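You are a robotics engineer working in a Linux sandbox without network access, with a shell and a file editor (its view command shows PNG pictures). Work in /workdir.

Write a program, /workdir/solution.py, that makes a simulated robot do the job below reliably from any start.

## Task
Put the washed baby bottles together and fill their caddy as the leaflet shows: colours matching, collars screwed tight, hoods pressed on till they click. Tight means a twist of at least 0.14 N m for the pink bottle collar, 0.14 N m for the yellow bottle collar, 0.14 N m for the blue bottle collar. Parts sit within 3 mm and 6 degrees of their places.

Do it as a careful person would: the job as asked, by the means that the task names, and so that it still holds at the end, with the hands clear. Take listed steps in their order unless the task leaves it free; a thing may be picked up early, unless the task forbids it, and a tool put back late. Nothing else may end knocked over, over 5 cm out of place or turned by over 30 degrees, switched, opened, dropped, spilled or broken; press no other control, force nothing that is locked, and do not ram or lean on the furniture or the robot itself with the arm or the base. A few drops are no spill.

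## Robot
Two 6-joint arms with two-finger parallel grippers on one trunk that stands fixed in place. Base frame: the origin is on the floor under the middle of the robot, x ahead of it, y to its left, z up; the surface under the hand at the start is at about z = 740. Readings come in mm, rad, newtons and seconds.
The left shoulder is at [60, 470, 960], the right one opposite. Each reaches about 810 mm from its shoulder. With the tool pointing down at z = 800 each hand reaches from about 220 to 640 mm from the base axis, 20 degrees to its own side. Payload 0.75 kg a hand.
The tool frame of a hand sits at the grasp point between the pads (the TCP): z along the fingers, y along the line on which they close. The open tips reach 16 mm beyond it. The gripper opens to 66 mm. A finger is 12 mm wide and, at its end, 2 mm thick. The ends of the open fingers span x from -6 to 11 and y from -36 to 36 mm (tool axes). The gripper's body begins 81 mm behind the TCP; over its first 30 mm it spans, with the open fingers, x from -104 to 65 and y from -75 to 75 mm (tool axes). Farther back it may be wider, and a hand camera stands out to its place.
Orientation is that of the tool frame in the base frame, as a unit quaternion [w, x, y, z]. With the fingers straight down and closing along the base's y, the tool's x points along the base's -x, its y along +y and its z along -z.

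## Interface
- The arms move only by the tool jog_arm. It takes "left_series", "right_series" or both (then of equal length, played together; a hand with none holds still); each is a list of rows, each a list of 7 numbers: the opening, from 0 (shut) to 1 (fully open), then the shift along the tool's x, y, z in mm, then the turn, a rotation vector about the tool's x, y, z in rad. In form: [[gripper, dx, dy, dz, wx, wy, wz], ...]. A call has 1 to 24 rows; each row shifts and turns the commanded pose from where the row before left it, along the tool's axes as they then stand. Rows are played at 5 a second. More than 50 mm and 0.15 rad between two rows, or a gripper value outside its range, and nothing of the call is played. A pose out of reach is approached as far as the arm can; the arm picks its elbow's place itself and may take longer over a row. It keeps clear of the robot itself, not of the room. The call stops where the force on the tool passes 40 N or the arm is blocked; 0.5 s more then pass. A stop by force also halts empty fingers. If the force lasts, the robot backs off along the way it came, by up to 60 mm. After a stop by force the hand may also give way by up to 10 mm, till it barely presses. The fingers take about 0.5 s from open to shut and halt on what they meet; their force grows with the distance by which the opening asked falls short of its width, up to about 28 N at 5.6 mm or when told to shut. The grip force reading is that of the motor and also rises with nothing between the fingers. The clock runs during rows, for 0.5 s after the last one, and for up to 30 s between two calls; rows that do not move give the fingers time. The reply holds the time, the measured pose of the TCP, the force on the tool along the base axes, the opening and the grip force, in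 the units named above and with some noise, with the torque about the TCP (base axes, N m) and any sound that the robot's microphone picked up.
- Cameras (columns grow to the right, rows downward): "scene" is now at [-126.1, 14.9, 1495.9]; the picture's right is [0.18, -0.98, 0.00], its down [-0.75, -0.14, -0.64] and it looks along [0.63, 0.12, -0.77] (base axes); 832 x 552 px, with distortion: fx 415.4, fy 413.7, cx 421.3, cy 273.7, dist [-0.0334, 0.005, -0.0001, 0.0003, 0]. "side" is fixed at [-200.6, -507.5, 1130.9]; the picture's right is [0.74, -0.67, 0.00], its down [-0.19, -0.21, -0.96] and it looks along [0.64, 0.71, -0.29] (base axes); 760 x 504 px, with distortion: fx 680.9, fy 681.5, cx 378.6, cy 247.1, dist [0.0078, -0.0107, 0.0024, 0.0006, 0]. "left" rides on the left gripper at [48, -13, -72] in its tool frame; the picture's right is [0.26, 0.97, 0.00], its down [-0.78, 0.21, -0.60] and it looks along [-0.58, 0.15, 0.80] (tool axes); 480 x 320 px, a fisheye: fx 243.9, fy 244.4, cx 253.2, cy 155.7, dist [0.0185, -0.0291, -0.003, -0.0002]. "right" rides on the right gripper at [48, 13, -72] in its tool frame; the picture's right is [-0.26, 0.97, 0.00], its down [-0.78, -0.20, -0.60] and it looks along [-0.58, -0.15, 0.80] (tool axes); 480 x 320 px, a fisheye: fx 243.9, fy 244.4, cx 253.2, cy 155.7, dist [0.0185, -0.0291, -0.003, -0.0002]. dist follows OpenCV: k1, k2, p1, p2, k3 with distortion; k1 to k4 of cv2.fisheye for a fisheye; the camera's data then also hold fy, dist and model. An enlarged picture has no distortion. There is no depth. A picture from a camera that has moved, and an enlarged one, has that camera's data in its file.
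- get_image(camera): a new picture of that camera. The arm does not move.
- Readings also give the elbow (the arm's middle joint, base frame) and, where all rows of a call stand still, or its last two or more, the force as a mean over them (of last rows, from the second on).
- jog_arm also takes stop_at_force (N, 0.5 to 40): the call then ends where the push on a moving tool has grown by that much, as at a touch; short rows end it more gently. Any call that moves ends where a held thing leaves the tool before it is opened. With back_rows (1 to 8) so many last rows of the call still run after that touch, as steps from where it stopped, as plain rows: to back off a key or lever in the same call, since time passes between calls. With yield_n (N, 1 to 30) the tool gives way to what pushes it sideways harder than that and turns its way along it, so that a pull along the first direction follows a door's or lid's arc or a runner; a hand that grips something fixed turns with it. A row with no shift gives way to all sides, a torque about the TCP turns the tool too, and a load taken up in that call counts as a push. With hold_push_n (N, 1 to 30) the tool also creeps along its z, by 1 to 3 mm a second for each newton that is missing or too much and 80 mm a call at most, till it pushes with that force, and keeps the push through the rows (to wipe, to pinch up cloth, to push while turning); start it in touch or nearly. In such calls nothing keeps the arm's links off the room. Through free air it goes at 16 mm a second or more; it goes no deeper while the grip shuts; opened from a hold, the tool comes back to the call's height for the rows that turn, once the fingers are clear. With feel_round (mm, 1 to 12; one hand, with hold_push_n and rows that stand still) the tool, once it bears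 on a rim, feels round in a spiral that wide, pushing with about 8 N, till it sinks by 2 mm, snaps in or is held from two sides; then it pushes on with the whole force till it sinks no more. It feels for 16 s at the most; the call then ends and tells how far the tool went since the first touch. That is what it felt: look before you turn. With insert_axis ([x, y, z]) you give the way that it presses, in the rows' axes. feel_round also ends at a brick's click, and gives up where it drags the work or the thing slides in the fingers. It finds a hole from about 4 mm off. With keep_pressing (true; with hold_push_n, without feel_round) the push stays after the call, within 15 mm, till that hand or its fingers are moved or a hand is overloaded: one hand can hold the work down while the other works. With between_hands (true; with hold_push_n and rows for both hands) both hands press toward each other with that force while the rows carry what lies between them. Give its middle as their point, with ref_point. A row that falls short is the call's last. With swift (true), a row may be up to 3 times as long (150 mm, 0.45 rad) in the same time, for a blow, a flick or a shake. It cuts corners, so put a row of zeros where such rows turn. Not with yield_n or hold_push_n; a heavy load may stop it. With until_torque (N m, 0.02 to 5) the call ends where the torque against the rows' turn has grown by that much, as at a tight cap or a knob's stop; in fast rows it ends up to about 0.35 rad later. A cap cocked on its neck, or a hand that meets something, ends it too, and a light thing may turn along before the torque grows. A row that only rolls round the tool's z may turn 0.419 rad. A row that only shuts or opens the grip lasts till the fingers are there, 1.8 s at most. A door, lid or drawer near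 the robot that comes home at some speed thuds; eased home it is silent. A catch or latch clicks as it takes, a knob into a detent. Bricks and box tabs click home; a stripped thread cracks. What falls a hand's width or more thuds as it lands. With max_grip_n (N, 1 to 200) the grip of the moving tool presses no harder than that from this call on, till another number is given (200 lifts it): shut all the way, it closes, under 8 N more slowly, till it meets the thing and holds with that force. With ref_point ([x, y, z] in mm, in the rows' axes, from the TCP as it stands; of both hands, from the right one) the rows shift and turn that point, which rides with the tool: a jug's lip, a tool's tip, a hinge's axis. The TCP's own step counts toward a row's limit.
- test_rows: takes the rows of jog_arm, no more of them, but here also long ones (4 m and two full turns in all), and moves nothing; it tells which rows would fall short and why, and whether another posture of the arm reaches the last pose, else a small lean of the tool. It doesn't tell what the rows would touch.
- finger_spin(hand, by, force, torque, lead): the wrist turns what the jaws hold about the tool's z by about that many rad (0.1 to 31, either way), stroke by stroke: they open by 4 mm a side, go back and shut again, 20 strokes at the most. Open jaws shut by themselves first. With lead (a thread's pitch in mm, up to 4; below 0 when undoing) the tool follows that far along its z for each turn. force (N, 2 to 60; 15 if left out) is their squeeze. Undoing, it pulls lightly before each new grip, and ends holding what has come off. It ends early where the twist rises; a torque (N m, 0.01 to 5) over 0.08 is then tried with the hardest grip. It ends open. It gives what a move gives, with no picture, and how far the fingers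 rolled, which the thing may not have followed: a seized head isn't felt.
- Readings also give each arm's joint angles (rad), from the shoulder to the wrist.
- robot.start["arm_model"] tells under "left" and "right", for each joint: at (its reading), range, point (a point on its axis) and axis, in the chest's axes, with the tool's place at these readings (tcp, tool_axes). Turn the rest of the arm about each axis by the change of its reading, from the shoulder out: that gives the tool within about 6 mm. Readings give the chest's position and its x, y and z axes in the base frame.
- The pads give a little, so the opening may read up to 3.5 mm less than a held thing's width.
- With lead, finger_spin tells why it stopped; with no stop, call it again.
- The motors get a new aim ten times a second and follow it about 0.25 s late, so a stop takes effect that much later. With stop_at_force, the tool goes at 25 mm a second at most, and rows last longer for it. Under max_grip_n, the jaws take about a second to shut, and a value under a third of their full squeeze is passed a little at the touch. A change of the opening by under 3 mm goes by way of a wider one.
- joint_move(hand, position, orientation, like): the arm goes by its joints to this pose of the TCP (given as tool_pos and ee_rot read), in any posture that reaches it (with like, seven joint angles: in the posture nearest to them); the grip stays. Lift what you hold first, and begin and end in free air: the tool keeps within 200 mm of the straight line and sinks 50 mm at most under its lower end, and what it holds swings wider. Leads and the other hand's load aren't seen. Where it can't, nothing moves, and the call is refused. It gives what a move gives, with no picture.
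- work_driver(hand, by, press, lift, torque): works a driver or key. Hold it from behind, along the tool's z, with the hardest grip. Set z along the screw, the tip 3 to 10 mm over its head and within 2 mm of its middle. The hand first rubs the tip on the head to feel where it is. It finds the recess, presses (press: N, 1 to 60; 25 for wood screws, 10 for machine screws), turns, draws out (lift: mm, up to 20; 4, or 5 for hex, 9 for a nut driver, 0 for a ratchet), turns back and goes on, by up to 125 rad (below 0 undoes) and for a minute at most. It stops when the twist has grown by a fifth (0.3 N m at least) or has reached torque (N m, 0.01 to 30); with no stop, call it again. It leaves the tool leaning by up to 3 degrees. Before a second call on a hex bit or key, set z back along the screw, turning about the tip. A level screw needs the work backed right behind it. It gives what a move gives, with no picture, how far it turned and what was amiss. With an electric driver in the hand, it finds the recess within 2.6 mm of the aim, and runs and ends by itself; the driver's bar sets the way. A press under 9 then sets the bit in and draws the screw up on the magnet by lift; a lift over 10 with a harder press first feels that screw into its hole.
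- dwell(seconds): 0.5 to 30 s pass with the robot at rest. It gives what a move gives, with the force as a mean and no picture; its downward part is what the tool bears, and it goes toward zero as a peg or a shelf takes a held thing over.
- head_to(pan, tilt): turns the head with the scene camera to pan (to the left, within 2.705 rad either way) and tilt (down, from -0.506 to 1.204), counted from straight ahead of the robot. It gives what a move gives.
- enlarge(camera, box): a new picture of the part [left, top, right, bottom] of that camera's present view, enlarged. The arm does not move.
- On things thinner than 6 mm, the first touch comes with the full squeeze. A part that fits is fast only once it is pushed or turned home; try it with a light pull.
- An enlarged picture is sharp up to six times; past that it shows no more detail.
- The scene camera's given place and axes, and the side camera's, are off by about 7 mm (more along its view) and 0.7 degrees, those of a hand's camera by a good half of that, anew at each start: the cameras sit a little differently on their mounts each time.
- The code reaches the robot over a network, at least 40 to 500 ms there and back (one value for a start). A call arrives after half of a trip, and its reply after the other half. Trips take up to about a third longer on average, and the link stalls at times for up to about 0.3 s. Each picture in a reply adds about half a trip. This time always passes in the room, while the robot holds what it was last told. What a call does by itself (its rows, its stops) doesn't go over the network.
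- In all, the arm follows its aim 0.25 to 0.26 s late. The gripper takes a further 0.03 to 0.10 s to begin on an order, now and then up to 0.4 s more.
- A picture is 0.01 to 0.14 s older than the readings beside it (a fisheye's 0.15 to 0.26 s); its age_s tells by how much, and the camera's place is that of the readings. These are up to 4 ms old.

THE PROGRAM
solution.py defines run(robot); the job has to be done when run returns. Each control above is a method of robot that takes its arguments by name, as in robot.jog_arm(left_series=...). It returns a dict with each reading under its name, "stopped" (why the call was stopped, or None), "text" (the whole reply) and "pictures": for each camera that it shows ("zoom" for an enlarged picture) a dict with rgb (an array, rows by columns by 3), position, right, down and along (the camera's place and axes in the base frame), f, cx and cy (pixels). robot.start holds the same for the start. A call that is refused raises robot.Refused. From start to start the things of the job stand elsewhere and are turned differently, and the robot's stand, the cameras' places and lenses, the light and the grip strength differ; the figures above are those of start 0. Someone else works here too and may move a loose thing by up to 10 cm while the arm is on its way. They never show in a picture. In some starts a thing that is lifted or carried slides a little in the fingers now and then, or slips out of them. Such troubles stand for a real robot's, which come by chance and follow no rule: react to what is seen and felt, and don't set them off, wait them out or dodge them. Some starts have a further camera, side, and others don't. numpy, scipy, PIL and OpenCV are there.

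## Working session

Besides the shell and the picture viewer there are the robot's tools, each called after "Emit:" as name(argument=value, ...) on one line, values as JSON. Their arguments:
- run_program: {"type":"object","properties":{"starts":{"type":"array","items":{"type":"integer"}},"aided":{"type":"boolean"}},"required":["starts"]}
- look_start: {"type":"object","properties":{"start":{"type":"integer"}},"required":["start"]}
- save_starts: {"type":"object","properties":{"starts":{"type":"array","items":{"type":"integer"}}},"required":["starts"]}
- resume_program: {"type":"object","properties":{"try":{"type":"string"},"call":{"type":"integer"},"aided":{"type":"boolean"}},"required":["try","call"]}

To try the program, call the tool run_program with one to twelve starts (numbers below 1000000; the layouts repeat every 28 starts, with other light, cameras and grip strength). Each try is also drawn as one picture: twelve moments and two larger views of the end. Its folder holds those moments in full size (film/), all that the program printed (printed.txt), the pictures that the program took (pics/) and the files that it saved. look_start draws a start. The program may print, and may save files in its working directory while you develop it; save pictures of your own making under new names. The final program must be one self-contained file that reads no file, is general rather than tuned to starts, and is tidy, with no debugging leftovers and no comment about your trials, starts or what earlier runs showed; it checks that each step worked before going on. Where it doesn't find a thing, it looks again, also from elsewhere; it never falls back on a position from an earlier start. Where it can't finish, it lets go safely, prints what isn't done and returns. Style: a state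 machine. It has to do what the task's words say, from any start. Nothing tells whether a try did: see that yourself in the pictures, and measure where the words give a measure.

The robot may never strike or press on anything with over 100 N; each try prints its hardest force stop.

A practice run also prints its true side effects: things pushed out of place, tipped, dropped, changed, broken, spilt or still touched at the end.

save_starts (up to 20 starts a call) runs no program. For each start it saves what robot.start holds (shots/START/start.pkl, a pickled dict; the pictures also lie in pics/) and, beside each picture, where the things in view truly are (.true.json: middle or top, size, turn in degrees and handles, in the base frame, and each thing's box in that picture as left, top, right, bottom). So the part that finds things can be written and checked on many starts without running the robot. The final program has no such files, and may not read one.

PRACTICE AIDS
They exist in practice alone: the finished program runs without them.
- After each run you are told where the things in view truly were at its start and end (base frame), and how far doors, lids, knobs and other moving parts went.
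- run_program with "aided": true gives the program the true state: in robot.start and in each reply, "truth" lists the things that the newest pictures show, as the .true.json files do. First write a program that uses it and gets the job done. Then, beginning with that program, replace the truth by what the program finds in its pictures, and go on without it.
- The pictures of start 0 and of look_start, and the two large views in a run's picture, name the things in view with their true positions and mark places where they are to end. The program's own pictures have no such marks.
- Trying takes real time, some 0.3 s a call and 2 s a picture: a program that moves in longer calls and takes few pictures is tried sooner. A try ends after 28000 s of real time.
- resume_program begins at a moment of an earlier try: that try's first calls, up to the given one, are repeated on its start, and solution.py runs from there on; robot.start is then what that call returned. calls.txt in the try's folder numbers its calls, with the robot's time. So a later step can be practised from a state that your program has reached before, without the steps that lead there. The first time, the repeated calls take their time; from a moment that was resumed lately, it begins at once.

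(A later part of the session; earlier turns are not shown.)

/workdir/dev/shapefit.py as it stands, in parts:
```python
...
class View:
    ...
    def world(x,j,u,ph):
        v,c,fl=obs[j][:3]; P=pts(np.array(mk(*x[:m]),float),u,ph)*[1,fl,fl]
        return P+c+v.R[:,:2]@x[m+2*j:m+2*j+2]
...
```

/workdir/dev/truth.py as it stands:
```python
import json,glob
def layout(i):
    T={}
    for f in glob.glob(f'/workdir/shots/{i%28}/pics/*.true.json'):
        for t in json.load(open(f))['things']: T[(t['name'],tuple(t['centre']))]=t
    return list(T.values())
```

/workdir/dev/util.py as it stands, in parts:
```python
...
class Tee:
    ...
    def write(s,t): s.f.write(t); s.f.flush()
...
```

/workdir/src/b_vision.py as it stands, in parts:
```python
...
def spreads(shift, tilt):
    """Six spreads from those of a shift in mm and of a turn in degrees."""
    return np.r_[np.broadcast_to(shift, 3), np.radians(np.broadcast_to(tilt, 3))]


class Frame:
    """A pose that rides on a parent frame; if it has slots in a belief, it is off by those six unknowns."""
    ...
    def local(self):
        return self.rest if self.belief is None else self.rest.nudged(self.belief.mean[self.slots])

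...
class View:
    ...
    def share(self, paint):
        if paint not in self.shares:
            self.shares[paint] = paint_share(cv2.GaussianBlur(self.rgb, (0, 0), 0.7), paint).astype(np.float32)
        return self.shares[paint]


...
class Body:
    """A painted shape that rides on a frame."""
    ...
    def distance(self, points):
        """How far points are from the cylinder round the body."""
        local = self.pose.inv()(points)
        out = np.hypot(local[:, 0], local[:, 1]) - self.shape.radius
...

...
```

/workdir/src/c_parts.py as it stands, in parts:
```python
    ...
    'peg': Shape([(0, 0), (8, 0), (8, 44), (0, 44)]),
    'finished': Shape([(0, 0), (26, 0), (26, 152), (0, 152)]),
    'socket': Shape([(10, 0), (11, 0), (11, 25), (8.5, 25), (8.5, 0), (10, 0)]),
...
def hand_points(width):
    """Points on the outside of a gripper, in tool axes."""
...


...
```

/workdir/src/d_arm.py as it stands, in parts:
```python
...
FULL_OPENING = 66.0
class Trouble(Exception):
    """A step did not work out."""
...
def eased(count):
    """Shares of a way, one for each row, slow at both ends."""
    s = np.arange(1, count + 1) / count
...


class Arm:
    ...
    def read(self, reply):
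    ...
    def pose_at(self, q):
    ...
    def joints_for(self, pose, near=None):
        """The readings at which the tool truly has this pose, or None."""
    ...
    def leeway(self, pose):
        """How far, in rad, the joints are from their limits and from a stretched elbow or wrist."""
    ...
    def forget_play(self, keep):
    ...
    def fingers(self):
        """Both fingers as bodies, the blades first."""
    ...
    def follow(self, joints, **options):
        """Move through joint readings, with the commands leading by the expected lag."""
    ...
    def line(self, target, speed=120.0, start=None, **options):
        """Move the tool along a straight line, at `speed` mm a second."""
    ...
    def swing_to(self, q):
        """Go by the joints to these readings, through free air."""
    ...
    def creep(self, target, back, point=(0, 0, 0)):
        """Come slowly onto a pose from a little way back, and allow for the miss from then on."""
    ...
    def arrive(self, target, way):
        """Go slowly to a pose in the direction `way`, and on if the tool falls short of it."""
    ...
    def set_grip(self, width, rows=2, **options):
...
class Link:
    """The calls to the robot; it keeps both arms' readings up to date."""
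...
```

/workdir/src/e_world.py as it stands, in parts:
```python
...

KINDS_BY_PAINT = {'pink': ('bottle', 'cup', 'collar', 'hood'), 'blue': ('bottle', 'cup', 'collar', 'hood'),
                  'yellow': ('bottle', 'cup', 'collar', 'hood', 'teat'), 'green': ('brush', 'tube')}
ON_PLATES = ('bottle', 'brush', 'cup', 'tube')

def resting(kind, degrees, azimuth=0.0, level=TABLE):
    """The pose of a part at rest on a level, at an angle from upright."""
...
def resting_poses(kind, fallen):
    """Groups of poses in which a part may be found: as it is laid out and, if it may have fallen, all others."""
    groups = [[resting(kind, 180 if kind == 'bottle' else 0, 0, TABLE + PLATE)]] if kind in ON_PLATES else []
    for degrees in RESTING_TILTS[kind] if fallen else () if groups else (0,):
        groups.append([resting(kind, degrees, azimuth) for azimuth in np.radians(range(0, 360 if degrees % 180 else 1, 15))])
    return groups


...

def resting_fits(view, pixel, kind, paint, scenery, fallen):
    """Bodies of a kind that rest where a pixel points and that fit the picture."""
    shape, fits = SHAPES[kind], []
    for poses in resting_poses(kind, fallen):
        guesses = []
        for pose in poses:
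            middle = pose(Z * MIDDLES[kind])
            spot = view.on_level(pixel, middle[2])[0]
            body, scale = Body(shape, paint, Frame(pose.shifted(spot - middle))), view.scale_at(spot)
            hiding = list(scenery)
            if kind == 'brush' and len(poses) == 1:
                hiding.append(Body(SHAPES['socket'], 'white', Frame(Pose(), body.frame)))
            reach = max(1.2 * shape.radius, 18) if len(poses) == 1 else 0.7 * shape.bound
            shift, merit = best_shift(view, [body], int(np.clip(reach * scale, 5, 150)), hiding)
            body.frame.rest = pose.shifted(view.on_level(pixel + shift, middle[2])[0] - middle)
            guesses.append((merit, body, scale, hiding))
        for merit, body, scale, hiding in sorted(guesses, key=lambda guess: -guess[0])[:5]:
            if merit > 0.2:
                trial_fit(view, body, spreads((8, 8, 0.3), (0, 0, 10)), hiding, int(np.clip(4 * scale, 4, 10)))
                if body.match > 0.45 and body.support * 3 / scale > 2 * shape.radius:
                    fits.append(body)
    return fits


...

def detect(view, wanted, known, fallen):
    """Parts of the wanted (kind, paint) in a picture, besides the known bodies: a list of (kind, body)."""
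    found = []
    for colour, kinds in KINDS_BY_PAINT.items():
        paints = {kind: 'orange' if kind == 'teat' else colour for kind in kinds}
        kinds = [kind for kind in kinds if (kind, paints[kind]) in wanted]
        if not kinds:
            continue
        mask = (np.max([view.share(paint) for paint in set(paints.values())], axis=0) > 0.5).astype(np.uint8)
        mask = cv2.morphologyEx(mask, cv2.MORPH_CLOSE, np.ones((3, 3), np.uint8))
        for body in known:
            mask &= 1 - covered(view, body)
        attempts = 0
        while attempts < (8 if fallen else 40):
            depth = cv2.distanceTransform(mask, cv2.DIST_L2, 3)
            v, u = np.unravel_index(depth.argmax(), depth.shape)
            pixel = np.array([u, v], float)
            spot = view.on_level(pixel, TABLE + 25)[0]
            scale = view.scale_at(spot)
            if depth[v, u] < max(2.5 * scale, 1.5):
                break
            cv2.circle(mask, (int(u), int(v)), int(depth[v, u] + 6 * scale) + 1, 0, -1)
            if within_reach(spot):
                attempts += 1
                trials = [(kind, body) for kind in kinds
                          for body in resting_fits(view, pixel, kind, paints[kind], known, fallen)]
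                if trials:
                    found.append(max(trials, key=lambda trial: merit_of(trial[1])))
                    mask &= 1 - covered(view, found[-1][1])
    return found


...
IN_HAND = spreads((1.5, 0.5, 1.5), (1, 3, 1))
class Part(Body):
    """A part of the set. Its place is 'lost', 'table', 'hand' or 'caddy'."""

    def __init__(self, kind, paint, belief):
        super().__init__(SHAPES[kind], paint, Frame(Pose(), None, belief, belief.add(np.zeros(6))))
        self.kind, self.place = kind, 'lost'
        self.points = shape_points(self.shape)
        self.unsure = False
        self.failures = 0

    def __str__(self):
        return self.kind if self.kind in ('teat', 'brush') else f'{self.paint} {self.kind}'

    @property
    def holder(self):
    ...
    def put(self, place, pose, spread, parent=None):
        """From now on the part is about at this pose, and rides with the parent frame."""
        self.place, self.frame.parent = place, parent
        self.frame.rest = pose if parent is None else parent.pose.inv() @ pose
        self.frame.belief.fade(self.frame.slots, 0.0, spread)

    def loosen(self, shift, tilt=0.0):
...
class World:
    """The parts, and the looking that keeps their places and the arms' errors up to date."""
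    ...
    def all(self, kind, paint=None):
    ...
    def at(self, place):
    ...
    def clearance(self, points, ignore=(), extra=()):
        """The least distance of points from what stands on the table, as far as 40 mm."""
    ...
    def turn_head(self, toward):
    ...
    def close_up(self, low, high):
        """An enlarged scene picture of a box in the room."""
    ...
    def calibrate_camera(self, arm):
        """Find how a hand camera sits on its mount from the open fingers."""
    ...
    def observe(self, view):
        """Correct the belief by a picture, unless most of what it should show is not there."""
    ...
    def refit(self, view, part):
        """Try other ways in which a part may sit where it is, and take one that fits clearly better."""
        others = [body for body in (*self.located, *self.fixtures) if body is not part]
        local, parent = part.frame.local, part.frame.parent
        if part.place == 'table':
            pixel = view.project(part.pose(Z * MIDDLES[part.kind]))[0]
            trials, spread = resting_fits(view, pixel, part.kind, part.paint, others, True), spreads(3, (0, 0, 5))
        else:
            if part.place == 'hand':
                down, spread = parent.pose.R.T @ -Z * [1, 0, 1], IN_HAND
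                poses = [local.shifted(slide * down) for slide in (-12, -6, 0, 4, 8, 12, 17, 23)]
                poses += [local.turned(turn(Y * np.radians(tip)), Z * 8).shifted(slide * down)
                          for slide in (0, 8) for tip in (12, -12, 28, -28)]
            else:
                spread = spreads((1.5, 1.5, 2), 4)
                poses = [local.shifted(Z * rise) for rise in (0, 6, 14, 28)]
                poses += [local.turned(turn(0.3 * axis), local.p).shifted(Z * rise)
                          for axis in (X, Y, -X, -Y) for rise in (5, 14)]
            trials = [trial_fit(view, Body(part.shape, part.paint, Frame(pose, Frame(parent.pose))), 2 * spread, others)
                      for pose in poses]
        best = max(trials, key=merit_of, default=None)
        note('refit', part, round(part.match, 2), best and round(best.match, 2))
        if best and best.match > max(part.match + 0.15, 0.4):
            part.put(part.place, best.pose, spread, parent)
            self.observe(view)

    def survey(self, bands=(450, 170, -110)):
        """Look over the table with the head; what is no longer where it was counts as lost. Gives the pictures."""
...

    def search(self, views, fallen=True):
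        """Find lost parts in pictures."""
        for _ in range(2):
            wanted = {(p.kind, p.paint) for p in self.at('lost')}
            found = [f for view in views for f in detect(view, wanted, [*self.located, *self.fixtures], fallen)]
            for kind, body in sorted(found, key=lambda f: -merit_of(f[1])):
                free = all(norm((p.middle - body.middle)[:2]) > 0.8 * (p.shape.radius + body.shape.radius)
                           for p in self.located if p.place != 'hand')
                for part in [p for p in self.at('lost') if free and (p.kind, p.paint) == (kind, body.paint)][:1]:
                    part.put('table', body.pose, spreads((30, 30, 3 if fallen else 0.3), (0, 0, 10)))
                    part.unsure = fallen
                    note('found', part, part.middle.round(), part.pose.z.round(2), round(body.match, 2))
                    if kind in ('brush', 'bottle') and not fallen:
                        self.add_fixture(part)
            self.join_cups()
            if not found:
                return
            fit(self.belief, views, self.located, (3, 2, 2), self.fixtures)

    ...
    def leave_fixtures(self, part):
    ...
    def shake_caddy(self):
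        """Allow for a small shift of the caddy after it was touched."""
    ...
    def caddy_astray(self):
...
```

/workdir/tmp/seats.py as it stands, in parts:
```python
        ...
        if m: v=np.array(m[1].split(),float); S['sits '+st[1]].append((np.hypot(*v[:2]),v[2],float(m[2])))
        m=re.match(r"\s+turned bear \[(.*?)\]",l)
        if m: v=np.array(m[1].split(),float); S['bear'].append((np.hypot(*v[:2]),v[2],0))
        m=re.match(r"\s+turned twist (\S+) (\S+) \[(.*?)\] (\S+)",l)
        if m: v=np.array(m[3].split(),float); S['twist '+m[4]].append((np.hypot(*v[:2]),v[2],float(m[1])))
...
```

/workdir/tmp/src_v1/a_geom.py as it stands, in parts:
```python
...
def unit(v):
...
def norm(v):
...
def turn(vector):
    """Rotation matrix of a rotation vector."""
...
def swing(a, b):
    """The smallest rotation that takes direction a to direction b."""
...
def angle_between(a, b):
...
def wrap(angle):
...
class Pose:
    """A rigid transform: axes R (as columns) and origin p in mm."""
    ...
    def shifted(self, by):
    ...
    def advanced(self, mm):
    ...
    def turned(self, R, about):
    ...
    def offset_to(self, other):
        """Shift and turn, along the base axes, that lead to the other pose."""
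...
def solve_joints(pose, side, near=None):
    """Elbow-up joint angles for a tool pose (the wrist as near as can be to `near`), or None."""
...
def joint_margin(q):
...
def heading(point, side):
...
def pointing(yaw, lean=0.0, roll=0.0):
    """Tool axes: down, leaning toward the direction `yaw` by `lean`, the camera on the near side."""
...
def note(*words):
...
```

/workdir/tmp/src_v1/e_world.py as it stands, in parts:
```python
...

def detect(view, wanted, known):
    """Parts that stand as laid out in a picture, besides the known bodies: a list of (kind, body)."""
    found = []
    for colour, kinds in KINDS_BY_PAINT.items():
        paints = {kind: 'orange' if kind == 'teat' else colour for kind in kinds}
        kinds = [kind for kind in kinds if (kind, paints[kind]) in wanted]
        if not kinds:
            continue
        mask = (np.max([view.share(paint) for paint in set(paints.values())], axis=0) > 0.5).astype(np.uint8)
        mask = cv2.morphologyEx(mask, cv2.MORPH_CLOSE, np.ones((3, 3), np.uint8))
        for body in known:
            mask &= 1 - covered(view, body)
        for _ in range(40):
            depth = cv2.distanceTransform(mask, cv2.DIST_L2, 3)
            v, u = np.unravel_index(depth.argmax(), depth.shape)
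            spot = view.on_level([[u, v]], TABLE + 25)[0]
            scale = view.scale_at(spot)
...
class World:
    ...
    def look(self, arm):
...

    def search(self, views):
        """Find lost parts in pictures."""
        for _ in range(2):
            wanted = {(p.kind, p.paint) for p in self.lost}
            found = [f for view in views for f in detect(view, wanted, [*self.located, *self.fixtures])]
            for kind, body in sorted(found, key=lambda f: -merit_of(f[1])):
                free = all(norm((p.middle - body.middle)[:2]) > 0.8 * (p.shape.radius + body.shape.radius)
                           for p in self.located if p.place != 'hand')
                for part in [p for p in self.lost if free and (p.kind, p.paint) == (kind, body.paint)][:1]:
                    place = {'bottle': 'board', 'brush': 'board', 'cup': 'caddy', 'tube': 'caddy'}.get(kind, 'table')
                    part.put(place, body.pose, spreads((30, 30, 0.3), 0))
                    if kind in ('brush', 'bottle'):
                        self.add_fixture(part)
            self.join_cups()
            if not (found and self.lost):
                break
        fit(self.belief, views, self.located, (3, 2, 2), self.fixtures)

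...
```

```bash
cd /workdir; cat > tmp/reach.py <<'E'
import sys; sys.path[:0]=['/workdir/src']
from d_arm import *
def lee(pose,side):
    q=solve_joints(pose,side); return -1 if q is None else round(min(joint_margin(q),q[2]-.37,abs(q[4])-.1),2)
for M in ([330,30,905],[330,60,935],[320,70,930],[320,90,935]):
    M=np.array(M,float)
    print(M,'L',[lee(Pose(pointing(0),M+Z*h),'left') for h in (0,36,111)],'R',[lee(Pose(pointing(np.pi/2,np.pi/2,r),M-Y*b),'right') for b in (0,90) for r in (np.pi,0)])
for s,l in {'left': ((300,430,990,0,0,0), (480,400,990,0,0,0), (490,200,990,-10,0,0), (300,180,990,-20,0,0)), 'right': ((300,-350,990,0,0,0), (480,-300,990,0,0,0), (450,-100,990,25,0,0), (280,-80,990,30,0,0))}.items():
    print(s,[lee(Pose(pointing(*np.radians(k[3:])),k[:3]),s) for k in l])
E
python3 tmp/reach.py; python3 - <<'E'
import sys; sys.path[:0]=['/workdir/dev']
from truth import layout
for t in layout(3): print(t['name'],t['centre'],t['size'])
E
```

```text
[330.  30. 905.] L [0.6, 0.63, np.float64(0.46)] R [0.33, 0.54, 0.26, 0.52]
[330.  60. 935.] L [0.72, 0.72, 0.46] R [0.41, 0.57, 0.35, 0.62]
[320.  70. 930.] L [0.77, 0.77, 0.52] R [0.39, 0.55, 0.32, 0.63]
[320.  90. 935.] L [0.83, 0.79, 0.54] R [0.42, 0.53, 0.35, 0.67]
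left [0.87, 0.79, 0.61, 0.84]
right [0.88, 0.74, np.float64(0.36), 0.75]
pink baby bottle [438.0, 448.0, 800.0] [52.0, 52.0, 105.0]
bottle teat [285.0, 223.0, 760.0] [37.0, 37.0, 39.0]
yellow baby bottle [522.0, 458.0, 800.0] [52.0, 52.0, 105.0]
bottle teat [411.0, 258.0, 760.0] [37.0, 37.0, 39.0]
blue baby bottle [354.0, 437.0, 800.0] [52.0, 52.0, 105.0]
bottle teat [343.0, 132.0, 760.0] [37.0, 37.0, 39.0]
teat brush [530.0, 397.0, 805.0] [14.0, 14.0, 114.0]
pink bottle collar [520.0, -67.0, 751.0] [48.0, 48.0, 22.0]
pink bottle hood [462.0, -168.0, 762.0] [45.0, 45.0, 44.0]
yellow bottle collar [351.0, 33.0, 751.0] [48.0, 48.0, 22.0]
yellow bottle hood [552.0, -183.0, 762.0] [45.0, 45.0, 44.0]
blue bottle collar [399.0, -40.0, 751.0] [48.0, 48.0, 22.0]
blue bottle hood [334.0, -135.0, 762.0] [45.0, 45.0, 44.0]
baby bottle caddy [495.0, 175.0, 760.0] [290.0, 80.0, 40.0]
bottle drying board [441.0, 428.0, 765.0] [130.0, 260.0, 50.0]
juicer lid [350.0, -355.0, 782.0] [116.0, 116.0, 85.0]
```

```bash
cd /workdir; python3 - <<'E'
import re
s=open('src/e_world.py').read()
def rep(a,b):
    global s
    assert s.count(a)==1,(a,s.count(a)); s=s.replace(a,b)
rep('''def detect(view, wanted, known, fallen):
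    """Parts of the wanted (kind, paint) in a picture, besides the known bodies: a list of (kind, body)."""
    found = []
    for colour, kinds in KINDS_BY_PAINT.items():
        paints = {kind: 'orange' if kind == 'teat' else colour for kind in kinds}
        kinds = [kind for kind in kinds if (kind, paints[kind]) in wanted]
        if not kinds:
            continue
        mask = (np.max([view.share(paint) for paint in set(paints.values())], axis=0) > 0.5).astype(np.uint8)
''','''def detect(view, wanted, known):
    """Bodies like the wanted parts in a picture, besides the known ones: a list of (kind, body)."""
    found = []
    for paints in LIKE_PAINTS:
        looks = sorted({(part.kind, part.paint, part.fallen) for part in wanted if part.paint in paints})
        if not looks:
            continue
        mask = (np.max([view.share(paint) for paint in paints], axis=0) > 0.5).astype(np.uint8)
''')
rep("while attempts < (8 if fallen else 40):","while attempts < 4 + 4 * len(looks):")
rep('''                trials = [(kind, body) for kind in kinds
                          for body in resting_fits(view, pixel, kind, paints[kind], known, fallen)]
''','''                trials = [(look[0], body) for look in looks for body in resting_fits(view, pixel, *look, known)]
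''')
rep("def resting_fits(view, pixel, kind, paint, scenery, fallen):","def resting_fits(view, pixel, kind, paint, fallen, scenery):")
rep('''KINDS_BY_PAINT = {'pink': ('bottle', 'cup', 'collar', 'hood'), 'blue': ('bottle', 'cup', 'collar', 'hood'),
                  'yellow': ('bottle', 'cup', 'collar', 'hood', 'teat'), 'green': ('brush', 'tube')}
''','''LIKE_PAINTS = (('pink',), ('blue',), ('yellow', 'orange'), ('green',))
''')
rep('''        groups.append([resting(kind, degrees, azimuth) for azimuth in np.radians(range(0, 360 if degrees % 180 else 1, 15))])
''','''        azimuths = np.radians(range(0, 360 if degrees % 180 else 1, 15))
        groups.append([resting(kind, degrees, azimuth) for azimuth in azimuths])
''')
rep('''        self.unsure = False
        self.failures = 0
''','''        self.fallen = self.fast = self.done = False
        self.level = self.failures = self.missed = 0
''')
rep('''    """A part of the set. Its place is 'lost', 'table', 'hand' or 'caddy'."""
''','''    """A part of the set. Its place is 'lost', 'table', 'hand' or 'caddy'.

    fallen: it may lie in any way. level: how high it should sit on its base. fast: it is tight, or has clicked.
    failures, missed: how often work on it went wrong, and how often it was searched for in vain.
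    """
''')
rep('''        self.place, self.frame.parent = place, parent
''','''        self.place, self.frame.parent, self.missed = place, parent, 0
''')
rep('''        """Try other ways in which a part may sit where it is, and take one that fits clearly better."""
''','''        """Try other ways in which a part may sit where it is. Take one that fits clearly better, and tell so."""
''')
rep('''            trials, spread = resting_fits(view, pixel, part.kind, part.paint, others, True), spreads(3, (0, 0, 5))
''','''            trials = resting_fits(view, pixel, part.kind, part.paint, part.fallen, others)
            spread = spreads((3, 3, 1), (0, 0, 5))
''')
rep("for slide in (-12, -6, 0, 4, 8, 12, 17, 23)]","for slide in (-12, -6, 0, 4, 8, 12, 17, 23, 29, 35)]")
rep('''        if best and best.match > max(part.match + 0.15, 0.4):
            part.put(part.place, best.pose, spread, parent)
            self.observe(view)
''','''        if best is None or best.match < max(part.match + (0.05 if part.fallen else 0.15), 0.4):
            return False
        part.put(part.place, best.pose, spread, parent)
        self.observe(view)
        return True
''')
rep("def search(self, views, fallen=True):","def search(self, views):")
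rep('''            wanted = {(p.kind, p.paint) for p in self.at('lost')}
            found = [f for view in views for f in detect(view, wanted, [*self.located, *self.fixtures], fallen)]
''','''            found = [f for view in views for f in detect(view, self.at('lost'), [*self.located, *self.fixtures])]
''')
rep('''                    part.put('table', body.pose, spreads((30, 30, 3 if fallen else 0.3), (0, 0, 10)))
                    part.unsure = fallen
''','''                    part.put('table', body.pose, spreads((30, 30, 3 if part.fallen else 0.3), (0, 0, 10)))
''')
rep("if kind in ('brush', 'bottle') and not fallen:","if kind in ('brush', 'bottle') and not part.fallen:")
open('src/e_world.py','w').write(s)
E
cat > src/f_moves.py <<'E'
from e_world import *


# ------------------------------------------------------- moving and gripping

# Where the fingertips end along a part (as a rule, at full stretch, upside down), its width there, the squeeze.
Grip = namedtuple('Grip', 'tips far_tips inverted_tips width squeeze')
GRIPS = {'bottle': Grip(64.0, 50.0, 26.0, 52.0, 200), 'teat': Grip(10.5, 10.5, 16.0, 27.0, 14),
         'collar': Grip(3.5, 5.0, 14.0, 47.0, 200), 'hood': Grip(14.0, 22.0, 22.0, 44.0, 200),
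         'brush': Grip(39.0, 39.0, 39.0, 13.0, 200)}
FINGERTIP = 17.0
TIP_CORNERS = np.array([[7.7, 0, FINGERTIP], [-2.1, 0, FINGERTIP]])
EMPTY_WIDTH = 4.0
AMPLE_ROOM = 12.0
FERRY_COST = 9.0
FERRY_SPOTS = [np.array([x, y, TABLE]) for x in range(300, 421, 20) for y in range(-60, 261, 20)]
# The palm stays on the near side of the leaflet, which leans back from this x by so much for each mm of height.
BACK_EDGE, BACK_SLOPE = 690.0, 0.4


def stands(part):
    return abs(part.pose.z[2]) > 0.8


def opening_for(part):
    return min(GRIPS[part.kind].width + (35 if part.fallen else 17), FULL_OPENING)


def lean_of(held):
    """The lean of the tool at which a part, held as `held` in tool axes, is upright."""
    return float(np.arctan2(-held.z[0], -held.z[2]))


def ferries_needed(arm, kind, held, slack):
    """How often a part that is held thus has to be set down and taken anew before it can be placed."""
    lean = np.degrees(lean_of(held))
    if kind == 'brush':
        return 0 if arm.side == 'left' and abs(lean - 50) < 5 + 2 * slack else 2
    if arm.side == 'left' and not slack < abs(lean) < 180 - slack:
        return 0
    return 1 if -55 < lean < 85 else 2


def grasp_of(part, yaw, lean=0.0, far=False):
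    """The tool pose that takes a part across its axis; if it is far, with the ends of the fingers."""
    grip, axis, R = GRIPS[part.kind], part.pose.z, pointing(yaw, lean)
    if stands(part):
        R = swing(Z, axis * np.sign(axis[2])) @ R
    else:
        R = swing(R[:, 1], R[:, 1] - (R[:, 1] @ axis) * axis) @ R
    depth, from_top = 10.0 if far else 6.0, -R[:, 2] @ axis
    if from_top > 0.15:
        height = (grip.far_tips if far else grip.tips) - ((TIP_CORNERS - Z * depth) @ R.T @ axis).min()
    else:
        height = np.interp(from_top, (-1, 0), (grip.inverted_tips - FINGERTIP + depth, MIDDLES[part.kind]))
    grasp = Pose(R, part.pose(Z * height)).advanced(-depth)
    return grasp.shifted(Z * max(TABLE + 2 - grasp(TIP_CORNERS)[:, 2].min(), 0))


def holding_at(part, place, yaw, lean):
    """The tool pose that has a held part stand upright with its foot at a place."""
    tool = Pose(pointing(yaw, lean))
    pose = tool @ part.frame.local
    return tool.turned(swing(pose.z, Z), pose.p).shifted(place - pose.p)


def laying_at(part, spot, yaw, lean):
    """The tool pose at which a held part, or else a fingertip, touches the table at a spot."""
    tool, (r, z) = Pose(pointing(yaw, lean)), part.shape.profile.T
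    pose = tool @ part.frame.local
    lowest = min(pose.p[2] + (z * pose.z[2] - r * norm(pose.z[:2])).min(), tool(TIP_CORNERS)[:, 2].min() - 1.5)
    return tool.shifted(spot - [*pose(Z * MIDDLES[part.kind])[:2], lowest])


def yaws_at(arm, point, span=100, step=10):
    """Directions in which a hand may face at a point, as (cost, yaw)."""
    return [(2 * abs(off), heading(point, arm.side) + off) for off in np.radians(range(-span, span + 1, step))]


def best_of(options, room_of):
    """Of options (cost, ...), the one with most room for its cost: (worth, ...), or None if none has room."""
    best = None
    for cost, *option in sorted(options, key=lambda option: option[0]):
        if best and AMPLE_ROOM - cost <= best[0]:
            break
        room = min(room_of(*option), AMPLE_ROOM)
        if room > 1 and (best is None or room - cost > best[0]):
            best = (room - cost, *option)
    return best


class Mover:
    """Safe travel, picking up and setting down."""

    def __init__(self, world):
        self.world, self.arms = world, world.link.arms

    # -- planning

    def outside(self, arm):
        """Points on a hand and on what it holds, in tool axes."""
        points = hand_points(max(arm.width, arm.grip * FULL_OPENING))
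        return points if arm.held is None else np.vstack([points, arm.held.frame.local(arm.held.points)])

    def room(self, arm, poses, points, ignore=(), extra=()):
        """The room round a hand at some poses; below 0 if one is out of reach, too low or too far back."""
        room = np.inf
        for pose in poses:
            x, _, height = (pose(PALM_POINTS) - Z * TABLE).T
            room = min(room, 250 * arm.leeway(pose), height.min(), (BACK_EDGE + BACK_SLOPE * height - x).min())
            if room < 0:
                return room
        return min(room, *(self.world.clearance(pose(points), ignore, extra) for pose in poses))

    def plan_pick(self, part, extra=()):
        """The best way to take a part, also with extra bodies about: (worth, arm, yaw, lean, far), or None."""
        points, options = hand_points(opening_for(part)), []
        beneath = [body for body in (*self.world.at('caddy'), *self.world.fixtures)
                   if norm((body.pose.p - part.pose.p)[:2]) < 15]

        def room_of(arm, *way):
            grasp = grasp_of(part, *way)
            poses = [grasp, grasp.advanced(-32), grasp.advanced(-75), grasp.shifted(Z * 60)]
            return self.room(arm, poses, points, [part, *beneath], extra)

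        for arm in self.arms.values():
            if stands(part):
                yaws = yaws_at(arm, part.pose.p)
            else:
                along = np.arctan2(part.pose.z[1], part.pose.z[0]) + np.array([0, np.pi])
                yaws = [(abs(wrap(yaw - heading(part.pose.p, arm.side))), yaw) for yaw in along]
            for lean in np.radians(range(0 if stands(part) else -35, 66, 5)):
                for cost, yaw in yaws:
                    held = grasp_of(part, yaw, lean).inv() @ part.pose
                    cost += 10 * abs(lean) + FERRY_COST * ferries_needed(arm, part.kind, held, 3)
                    options += [(cost + 2 * far, arm, yaw, lean, far) for far in {False, lean > 0.6}]
        return best_of(options, room_of)

    def plan_ferry(self, arm, extra):
        """Where and how to lay down what a hand holds: (worth, spot, yaw, lean, tilt), or None.

        It is to rest upright if that can be done, else with its top toward the left shoulder.
        """
        part, points, options, free = arm.held, self.outside(arm), [], {}
        for index, spot in enumerate(FERRY_SPOTS):
            take = Pose(pointing(heading(spot, 'left')), spot + Z * 20)
            if self.arms['left'].leeway(take) > 0.08:
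                free[index] = self.world.clearance(take(hand_points(FULL_OPENING)), extra=extra)
        leans = [lean for lean in np.radians(range(-38, 66))
                 if laying_at(part, 0 * Z, 0, lean)(PALM_POINTS)[:, 2].min() > 10]
        for rank, degrees in enumerate(RESTING_TILTS[part.kind]):
            for tilt in np.radians([degrees, -degrees] if degrees % 180 else [degrees]):
                misfit, lean = min((abs(wrap(lean_of(part.frame.local) - lean - tilt)), lean) for lean in leans)
                for index in free:
                    spot = FERRY_SPOTS[index]
                    for cost, yaw in yaws_at(arm, spot, 160, 20):
                        off = abs(wrap(yaw - heading(spot, 'left') + np.pi * (tilt > 0)))
                        cost += 8 * abs(off - 0.6) if degrees % 180 else 0
                        cost += FERRY_COST * rank + 40 * misfit ** 2 + norm(spot - part.pose.p) / 100
                        options.append((cost, index, yaw, lean, tilt))

        def room_of(index, yaw, lean, _):
            if free[index] < 9:
                return 0
            pose = laying_at(part, FERRY_SPOTS[index], yaw, lean)
            return min(free[index], self.room(arm, [pose, pose.shifted(Z * 55), pose.advanced(-70)], points)) - 8

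        plan = best_of(options, room_of)
        return plan and (plan[0], FERRY_SPOTS[plan[1]], *plan[2:])

    # -- moving

    def travel(self, arm, pose, q=None):
        """Go through free air, in an arc as high as need be."""
        q = arm.joints_for(pose) if q is None else q
        if joint_margin(q) < 0:
            raise Trouble(f'the {arm.side} hand cannot reach {np.round(pose.p)}')
        if not arm.aim_known:
            arm.swing_to(arm.q)
        start, points = arm.goal, self.outside(arm)
        length = max(norm(arm.pose_at(start).p - pose.p) / 36, np.abs(q - start).max() / 0.1,
                     norm(arm.pose_at(start).offset_to(pose)[3:]) / 0.1)
        shares = eased(int(length) + 3)

        def room_at(joints):
            spots = arm.pose_at(joints)(points)
            return min(self.world.clearance(spots), spots[:, 2].min() - TABLE)

        enough, paths = min(room_at(start) - 3, room_at(q) - 3, 25), []
        for arc in (0, 0.06, 0.12, 0.2, 0.3, 0.42):
            path = [start + s * (q - start) - arc * np.sin(np.pi * s) ** 0.7 * np.eye(6)[1] for s in shares[:-1]] + [q]
            paths.append((min(map(room_at, path)), path))
            if paths[-1][0] > enough:
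                break
        room, path = max(paths, key=lambda found: found[0])
        if room < min(enough, 3):
            raise Trouble(f'the {arm.side} hand has no free way to {np.round(pose.p)}')
        arm.forget_play(np.exp(-length / 8))
        arm.bias = np.zeros(3)
        arm.follow(path)
        if np.abs(arm.q - q).max() > 0.2:
            arm.swing_to(q)

    def park(self, *arms):
        for arm in arms:
            pose = Pose(pointing(0), SHOULDER[arm.side] * [1, 0.93, 1] + [210, 0, 50])
            if norm(arm.pose.p - pose.p) > 40:
                self.travel(arm, pose)

    def back_off(self, arm):
        """Open an empty hand, and draw a hand away from whatever it is near."""
        if arm.held is None and arm.grip == 0:
            arm.set_grip(arm.width + 17, rows=4)
        pose = arm.pose_at(arm.goal)
        points = pose(self.outside(arm))
        gaps = [part.distance(points).min() for part in self.world.at('hand') if arm.held is None]
        if min(self.world.clearance(points), points[:, 2].min() - TABLE - 45, *gaps) < 25:
            ways = (Z * 45, Z * 20) if arm.held else (-60 * pose.z, Z * 45, -30 * pose.z)
            for way in [way for way in ways if arm.leeway(pose.shifted(way)) > -0.1][:1]:
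                arm.line(pose.shifted(way), 60)

    # -- looking on the way

    def glance(self, arm, part):
        """Look at a part with a hand's camera. Tells whether it sits quite otherwise than was thought."""
        if part.place == 'hand':
            if part.holder.width < EMPTY_WIDTH:
                raise Trouble(f'the {part} has slipped out')
            part.loosen((1.0, 0.3, 1.0), (0.7, 1.5, 0.7))
        elif part.place == 'table':
            part.loosen((1.5, 1.5, 0))
        view = self.world.view(arm.side)
        self.world.observe(view)
        return (part.match < 0.6 or part.fallen) and self.world.refit(view, part)

    def sight(self, arm, part):
        """Look, and insist on seeing a part as it is thought to be."""
        if self.glance(arm, part):
            raise Trouble(f'the {part} has shifted')
        if self.world.caddy_astray():
            raise Trouble('the caddy is not where it was')
        if part.agreement < 0.4:
            if part.place == 'table':
                part.place = 'lost'
            raise Trouble(f'the {part} is not where it was')

    def line_up(self, arm, target, back, part, tolerance=1.0):
        """Creep onto a pose and look, till it is met. `target` gives the pose from what is known by then."""
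        for slack in (1.0, 1.2, 1.5, 1.8, 2.2):
            point = np.zeros(3) if arm.held is None else arm.held.frame.local.p
            arm.creep(target(), back, point)
            self.sight(arm, part)
            miss = target()(point) - arm.pose(point)
            note('miss', miss.round(1), np.degrees(angle_between(target().z, arm.pose.z)).round(1))
            if norm(np.cross(miss, unit(back))) < slack * tolerance and angle_between(target().z, arm.pose.z) < 0.03:
                return

    # -- gripping

    def take(self, arm, part, grasp, start=75):
        """Come at a part along the tool, looking on the way, and grip it. `grasp` gives the tool's pose."""
        grip = GRIPS[part.kind]
        arm.grip = opening_for(part) / FULL_OPENING
        self.travel(arm, grasp().advanced(-start))
        self.sight(arm, part)
        arm.line(grasp().advanced(-40))
        self.sight(arm, part)
        self.line_up(arm, grasp, -15 * grasp().z, part, 1.8)
        if (grasp().p - arm.pose.p) @ grasp().z > 2:
            arm.arrive(grasp(), grasp().z)
        arm.set_grip(0, rows=5, max_grip_n=grip.squeeze)
        from_top = grasp().z @ part.pose.z < -0.9
        if not max(grip.width - 9, EMPTY_WIDTH) < arm.width < (grip.width if from_top else 2 * part.shape.radius) + 3:
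            raise Trouble(f'the {arm.side} hand closed to {arm.width} mm on the {part}')
        self.world.leave_fixtures(part)
        held = arm.pose.inv() @ part.pose
        pads = held(Z * held.inv()(Z * 8)[2])
        held = held.turned(swing(held.z, held.z * [1, 0, 1]), pads).shifted(-Y * pads[1])
        part.put('hand', arm.pose @ held, IN_HAND, arm)
        arm.held, part.fallen = part, False

    def pick(self, arm, part, way):
        self.take(arm, part, lambda: grasp_of(part, *way))
        arm.line(arm.pose.shifted(Z * 60), 60)
        self.sight(arm, part)

    def let_go(self, arm):
        part, arm.held = arm.held, None
        arm.set_grip(max(opening_for(part), arm.width + 12), rows=4)

    def set_down(self, arm, spot, yaw, lean, tilt):
        """Lay the held part on the table, where it comes to rest at about that tilt toward the yaw."""
        part = arm.held

        def over(height):
            return laying_at(part, spot + Z * height, yaw, lean)

        self.travel(arm, over(55))
        if self.glance(arm, part):
            raise Trouble(f'the {part} has shifted')
        arm.line(over(12), 70)
        self.glance(arm, part)
        arm.line(over(-1), 14)
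        rest = resting(part.kind, np.degrees(abs(tilt)), yaw + np.pi * (tilt < 0))
        part.fallen = bool(tilt) or angle_between(rest.z, part.pose.z) > 0.2 or part.match < 0.4
        middle = Z * MIDDLES[part.kind]
        part.put('table', rest.shifted((part.pose(middle) - rest(middle)) * [1, 1, 0]), spreads((2, 2, 0.3), (0, 0, 3)))
        self.let_go(arm)
        arm.line(arm.pose.advanced(-70), 70)
        self.glance(arm, part)
E
cat > src/g_job.py <<'E'
from f_moves import *


# ------------------------------------------------------------------- the job

class State(Enum):
    PREPARE = auto()
    CHOOSE = auto()
    FIND = auto()
    PICK = auto()
    CARRY = auto()
    FERRY = auto()
    HAND_ACROSS = auto()
    TURN_OVER = auto()
    HAND_BACK = auto()
    PLACE = auto()
    SCREW = auto()
    TIGHTEN = auto()
    PRESS = auto()
    RELEASE = auto()
    CHECK = auto()
    RECOVER = auto()
    INSPECT = auto()
    END = auto()


LEAFLET = ('bottle', 'teat', 'collar', 'hood', 'brush')
# The states that make a part fast once it is on its bottle.
FASTENING = {'collar': State.SCREW, 'hood': State.PRESS}
# Heights of a part's foot over its base, for a first look and for lining up.
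APPROACH = {'bottle': (72, 39), 'teat': (147, 110), 'collar': (160, 113), 'hood': (162, 122), 'brush': (75, 38)}
# Shifts along the camera's line of sight for one try after the other at the narrow tube.
BRUSH_TRIES = (0.0, -2.5, 2.5, -4.5, 4.5)
# Hand poses (x, y, z, yaw, lean, roll) for a first look over the table, and for a search.
FIRST_LOOKS = {'right': ((380, -120, 930, 40, 0, 0), (450, -100, 900, 40, 25, 0), (350, -40, 900, 50, 0, -70)),
               'left': ((420, 230, 930, 0, 0, 0), (480, 160, 900, -20, 10, 70), (380, 80, 900, -50, 20, 0))}
SEARCH_LOOKS = {'left': ((300, 180, 990, -20, 0, 0), (490, 200, 990, -10, 0, 0), (480, 400, 990, 0, 0, 0)),
                'right': ((280, -80, 990, 30, 0, 0), (450, -100, 990, 25, 0, 0), (450, -330, 990, 0, 0, 0))}
WORK_MIDDLE = np.array([480, 130, TABLE])
MEETING_POINT = np.array([330.0, 60, 935])
TIGHT = 0.14
WRIST_RANGE = 2.7
MOST_FAILURES, MOST_SEARCHES, MOST_TROUBLES = 10, 3, 60


class Job:
    """The state machine. Each state is a method that gives the next one; trouble leads to RECOVER."""

    def __init__(self, robot):
        self.link = Link(robot)
        self.world = World(self.link)
        self.mover = Mover(self.world)
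        self.left, self.right = self.link.arms['left'], self.link.arms['right']
        self.parts = [part for kind in LEAFLET for part in self.world.all(kind)]
        self.part, self.in_the_way = self.parts[0], []
        self.troubles = self.troubles_in_grip = 0
        self.state = State.PREPARE

    def run(self):
        while self.state is not State.END and self.troubles < MOST_TROUBLES:
            try:
                note('==', self.state.name, self.part)
                self.state = getattr(self, self.state.name.lower())()
            except Trouble as trouble:
                print(f'{self.state.name}: {trouble}')
                self.troubles += 1
                self.troubles_in_grip += 1
                self.part.failures += 1
                self.state = State.RECOVER
        undone = [str(part) for part in self.parts if not part.done]
        print('Not done: ' + ', '.join(undone) if undone else 'All is done.')

    # -- what goes where

    def kinds_on(self, base):
        return [part.kind for part in self.world.at('caddy') if part.frame.parent is base.frame]

    def base_of(self, part):
        """What a part goes into or onto; None as long as that is not ready for it."""
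        kind = {'bottle': 'cup', 'brush': 'tube'}.get(part.kind, 'bottle')
        below = {'collar': ['teat'], 'hood': ['teat', 'collar']}.get(part.kind, [])
        bases = self.world.all(kind, None if part.kind == 'teat' else part.paint)
        if part.place == 'caddy':
            return next(base for base in bases if base.frame is part.frame.parent)
        return next((base for base in bases if base.place == 'caddy' and sorted(self.kinds_on(base)) == sorted(below)),
                    None)

    @property
    def base(self):
        return self.base_of(self.part)

    def is_due(self, part):
        return not part.done and part.failures < MOST_FAILURES and part.missed < MOST_SEARCHES and self.base_of(part)

    def finished_bottles(self):
        """Stand-ins for the bottles as they will be in the end."""
        return [Body(SHAPES['finished'], None, Frame(cup.pose)) for cup in self.world.all('cup')]

    def gets_hemmed_in(self, part):
        """Whether the bottles in the caddy will be in the way of taking a part."""
        now, then = self.mover.plan_pick(part), self.mover.plan_pick(part, self.finished_bottles())
        return now is not None and (then is None or then[0] < now[0] - 4)

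    def expect(self, spread):
        """Take the part to be on its base, at the level that it should have by now."""
        self.part.put('caddy', self.base.pose @ Pose(None, Z * self.part.level), spread, self.base.frame)

    def look_round(self, looks):
        """Go through hand poses, and give the picture from each."""
        for side, poses in looks.items():
            arm = self.link.arms[side]
            self.mover.park(*(other for other in self.link.arms.values() if other is not arm))
            for pose in poses:
                self.mover.travel(arm, Pose(pointing(*np.radians(pose[3:])), pose[:3]))
                if not self.world.casts[side]:
                    self.world.calibrate_camera(arm)
                view = self.world.view(side)
                self.world.observe(view)
                yield view

    # -- finding the parts and the next step

    def prepare(self):
        """Find the parts, learn the errors of the arms and cameras, and see what has to be moved first."""
        self.mover.park(self.right, self.left)
        self.world.turn_head(WORK_MIDDLE)
        self.world.search(self.world.survey())
        for _ in self.look_round(FIRST_LOOKS):
            pass
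        self.in_the_way = [part for part in self.parts if part.kind not in ON_PLATES and part.place == 'table'
                           and self.gets_hemmed_in(part)]
        note('in the way', *self.in_the_way)
        return State.CHOOSE

    def choose(self):
        """Take the leaflet's next step, and go on from wherever its part is."""
        if self.part.place == 'hand':
            return State.CARRY
        if self.part.place == 'caddy' and self.is_due(self.part):
            return State.CHECK
        self.world.survey()
        if any(not part.missed for part in self.world.at('lost')):
            return State.FIND
        due = [part for part in self.in_the_way if part.failures < 3 and part.place == 'table']
        due = due or [part for part in self.parts if self.is_due(part)]
        if not due:
            return State.FIND if any(p.missed < MOST_SEARCHES for p in self.world.at('lost')) else State.INSPECT
        self.part = min(due, key=lambda p: (LEAFLET.index(p.kind), p.missed, int(p.failures), p.pose.p[0]))
        return {'lost': State.FIND, 'table': State.PICK, 'caddy': State.CHECK}[self.part.place]

    def find(self):
        """Search for what is lost: with the head, then with the hands' cameras from above."""
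        self.mover.park(self.right, self.left)
        self.world.search(self.world.survey((450, 170, -110, -390)))
        views = self.look_round(SEARCH_LOOKS)
        while self.world.at('lost') and (view := next(views, None)):
            self.world.search([view])
        for part in self.world.at('lost'):
            print(f'The {part} is not to be seen.')
            part.missed, part.fallen = part.missed + 1, True
        return State.CHOOSE

    # -- getting a part upright into the left hand

    def pick(self):
        plan = self.mover.plan_pick(self.part)
        if plan is None:
            raise Trouble(f'no hand can get at the {self.part}')
        _, arm, *way = plan
        note('plan', arm.side, round(plan[0], 1), np.degrees(way[:2]).round(), way[2])
        self.mover.park(self.right if arm is self.left else self.left)
        self.troubles_in_grip = 0
        self.mover.pick(arm, self.part, way)
        return State.CARRY

    def carry(self):
        """See from the way in which the part is held what is to be done with it."""
        part, arm = self.part, self.part.holder
        upright = part.pose.z[2] > 0
        if part in self.in_the_way or not self.is_due(part) or self.troubles_in_grip >= len(BRUSH_TRIES):
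            return State.FERRY
        if abs(arm.pose.z[2]) < 0.2:
            return State.HAND_BACK if upright else State.TURN_OVER
        if ferries_needed(arm, part.kind, part.frame.local, 8):
            return State.FERRY
        return State.PLACE if abs(lean_of(part.frame.local)) < np.pi / 2 else State.HAND_ACROSS

    def ferry(self):
        """Set the part down on a free spot, from where the left hand can take it well."""
        part, arm = self.part, self.part.holder
        self.world.search(self.world.survey())
        plan = self.mover.plan_ferry(arm, self.finished_bottles()) or self.mover.plan_ferry(arm, ())
        if plan is None:
            raise Trouble(f'there is no free spot for the {part}')
        note('spot', round(plan[0], 1), plan[1], np.degrees(plan[2:]).round())
        self.mover.park(self.right if arm is self.left else self.left)
        self.mover.set_down(arm, *plan[1:])
        part.failures += 0.5
        self.in_the_way = [other for other in self.in_the_way if other is not part]
        return State.CHOOSE

    def hand_across(self):
        """The right hand takes from the side what the left one holds upside down."""
        part, mover = self.part, self.mover
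        middle, tool = Z * MIDDLES[part.kind], Pose(pointing(0))
        mover.travel(self.left, tool.shifted(MEETING_POINT - (tool @ part.frame.local)(middle)))
        mover.sight(self.left, part)
        mover.take(self.right, part, start=90, grasp=lambda: Pose(
            swing(Z, -part.pose.z) @ pointing(np.pi / 2, np.pi / 2, np.pi), part.pose(middle)))
        mover.let_go(self.left)
        self.left.line(self.left.pose.shifted(Z * 75))
        return State.CARRY

    def turn_over(self):
        arm = self.right
        arm.line(arm.pose.advanced(-60))
        q = arm.goal.copy()
        q[5] -= np.pi * np.sign(q[5])
        self.mover.travel(arm, arm.pose_at(q), q)
        arm.line(arm.pose.advanced(60))
        self.mover.sight(arm, self.part)
        return State.CARRY

    def hand_back(self):
        self.mover.take(self.left, self.part, lambda: grasp_of(self.part, 0.0), start=70)
        self.mover.let_go(self.right)
        self.right.line(self.right.pose.advanced(-90))
        self.mover.park(self.right)
        self.mover.sight(self.left, self.part)
        return State.CARRY

    # -- putting it in its place

    def place(self):
        """Lower the held part into its cup, or onto its bottle."""
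        part, base, arm, mover = self.part, self.base, self.left, self.mover
        high, low = APPROACH[part.kind]
        yaw, lean = heading(base.pose.p, 'left') + (1.6 if part.kind == 'collar' else 0), 0.0
        shift, self.link.heard = np.zeros(3), ''

        def over(height, facing=None):
            return holding_at(part, base.pose(Z * height) + shift, yaw if facing is None else facing, lean)

        def room_of(facing):
            poses = [over(height, facing) for height in (0, low, high)]
            return mover.room(arm, [*poses, poses[0].advanced(-60)], hand_points(opening_for(part)), [base])

        if part.kind == 'brush':
            lean = lean_of(part.frame.local)
            plan = best_of(yaws_at(arm, base.pose.p), room_of)
            if plan is None:
                return State.FERRY
            yaw = plan[1]
            shift = turn(Z * yaw) @ X * BRUSH_TRIES[self.troubles_in_grip]
        mover.park(self.right)
        mover.travel(arm, over(high))
        mover.sight(arm, part)
        mover.line_up(arm, lambda: over(low), Z * 15, part)
        for height in sorted({max(low - 17, part.start_level - 1), part.start_level - 1}, reverse=True):
            arm.line(over(height), 16)
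            reached = base.pose.inv()(part.pose.p)[2]
            note('height', height, round(reached, 1))
            if reached > (20 if part.kind == 'brush' and height < 0 else height + 8):
                arm.line(over(low + 12), 40)
                raise Trouble(f'the {part} does not go onto the {base}')
        self.world.shake_caddy()
        part.level, arm.held = part.start_level, None
        self.expect(spreads(0.5, 0.5))
        return FASTENING.get(part.kind, State.RELEASE)

    def over_bottle(self, tips, roll):
        """Joint readings for the left fingertips at a height along the bottle, with the wrist rolled as given."""
        tool = Pose(pointing(heading(self.base.pose.p, 'left')), self.base.pose(Z * (tips + FINGERTIP)))
        q = self.left.joints_for(tool)
        if q is None:
            raise Trouble(f'the left hand cannot get over the {self.base}')
        return np.r_[q[:5], roll]

    def drift(self):
        """A sideways step that brings the left hand back over the bottle while it presses."""
        return np.clip(0.7 * (self.base.pose.p - self.left.pose.p), -3, 3) * [1, 1, 0]

    def ease_off(self):
        """End a push: aim the left hand where it is, over the middle of the bottle."""
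        arm = self.left
        if not arm.aim_known:
            arm.swing_to(self.over_bottle(self.base.pose.inv()(arm.pose.p)[2] - FINGERTIP, arm.q[5]))
            self.world.shake_caddy()

    def has_firm_hold(self):
        """Whether the left hand grips the part on its bottle, in line with it."""
        return self.left.grip == 0 and angle_between(self.left.pose.z, -Z) < 0.07

    def regrip(self, tips, roll, least, most):
        """Take hold of the part on its bottle anew: the fingertips so far up on it, at a width within these bounds."""
        part, arm = self.part, self.left
        if arm.grip == 0:
            self.ease_off()
            arm.set_grip(max(58, arm.width + 12), rows=3)
        else:
            arm.grip, q = 1.0, self.over_bottle(part.level + 65, roll)
            self.mover.travel(arm, arm.pose_at(q), q)
            self.mover.sight(arm, part)
        steps = int(abs(roll - arm.q[5]) / 0.135) + 8
        arm.follow([self.over_bottle(part.level + tips + 14, r) for r in np.linspace(arm.q[5], roll, steps)])
        self.expect(spreads((0.4, 0.4, 2), 2))
        for _ in range(3):
            self.mover.glance(arm, part)
            arm.arrive(arm.pose_at(self.over_bottle(part.frame.local.p[2] + tips, roll)), -Z)
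            arm.set_grip(0, rows=4, max_grip_n=200)
            note('regrip', round(part.level, 1), part.frame.local.p.round(1), 'width', arm.width, (arm.pose.p - self.base.pose(Z * (part.level + tips + FINGERTIP))).round(1))
            if least < arm.width < most:
                return
            tips += 2.5 if arm.width > least else -2.5
            arm.set_grip(58, rows=3)
            arm.line(arm.pose_at(self.over_bottle(part.level + tips + 14, roll)), 60)
        raise Trouble(f'the left hand gets no good hold on the {part}')

    def screw(self):
        """Run the collar down, stroke by stroke."""
        part, arm = self.part, self.left
        while (to_go := 2 * np.pi * (part.level - SEATS['collar']) / THREAD_PITCH - 0.6) > 0.3:
            if not self.has_firm_hold() or arm.q[5] > WRIST_RANGE - 0.5:
                self.regrip(LEDGE + 2, -WRIST_RANGE, RING_WIDTH - 4.5, GRIPS['collar'].width + 3)
            roll = min(WRIST_RANGE - arm.q[5], to_go)
            arm.push(5, int(roll / 0.25) + 2, roll, self.drift(), until_torque=0.3)
            note('turned', round(to_go, 2), round(-arm.moment @ arm.reading.z, 2), (arm.pose.p - self.base.pose.p).round(1))
            part.level -= roll * THREAD_PITCH / (2 * np.pi)
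        part.level = SEATS['collar']
        return State.TIGHTEN

    def tighten(self):
        """Bear on the collar's ledge, so that the bottle stays put, and twist till the torque is well over the mark."""
        part, arm, push = self.part, self.left, 23
        for _ in range(6):
            if not self.has_firm_hold() or arm.q[5] > WRIST_RANGE - 1.2 or abs(arm.width - RING_WIDTH + 1) > 3:
                self.regrip(LEDGE + 2, -WRIST_RANGE, RING_WIDTH - 4, RING_WIDTH + 2)
            arm.push(push, 5, 0.0, self.drift())
            note('turned bear', (arm.pose.p - self.base.pose.p).round(1))
            roll = min(WRIST_RANGE - arm.q[5], 2.3)
            stopped = arm.push(push, 23, roll, self.drift(), until_torque=1.5 * TIGHT)['stopped']
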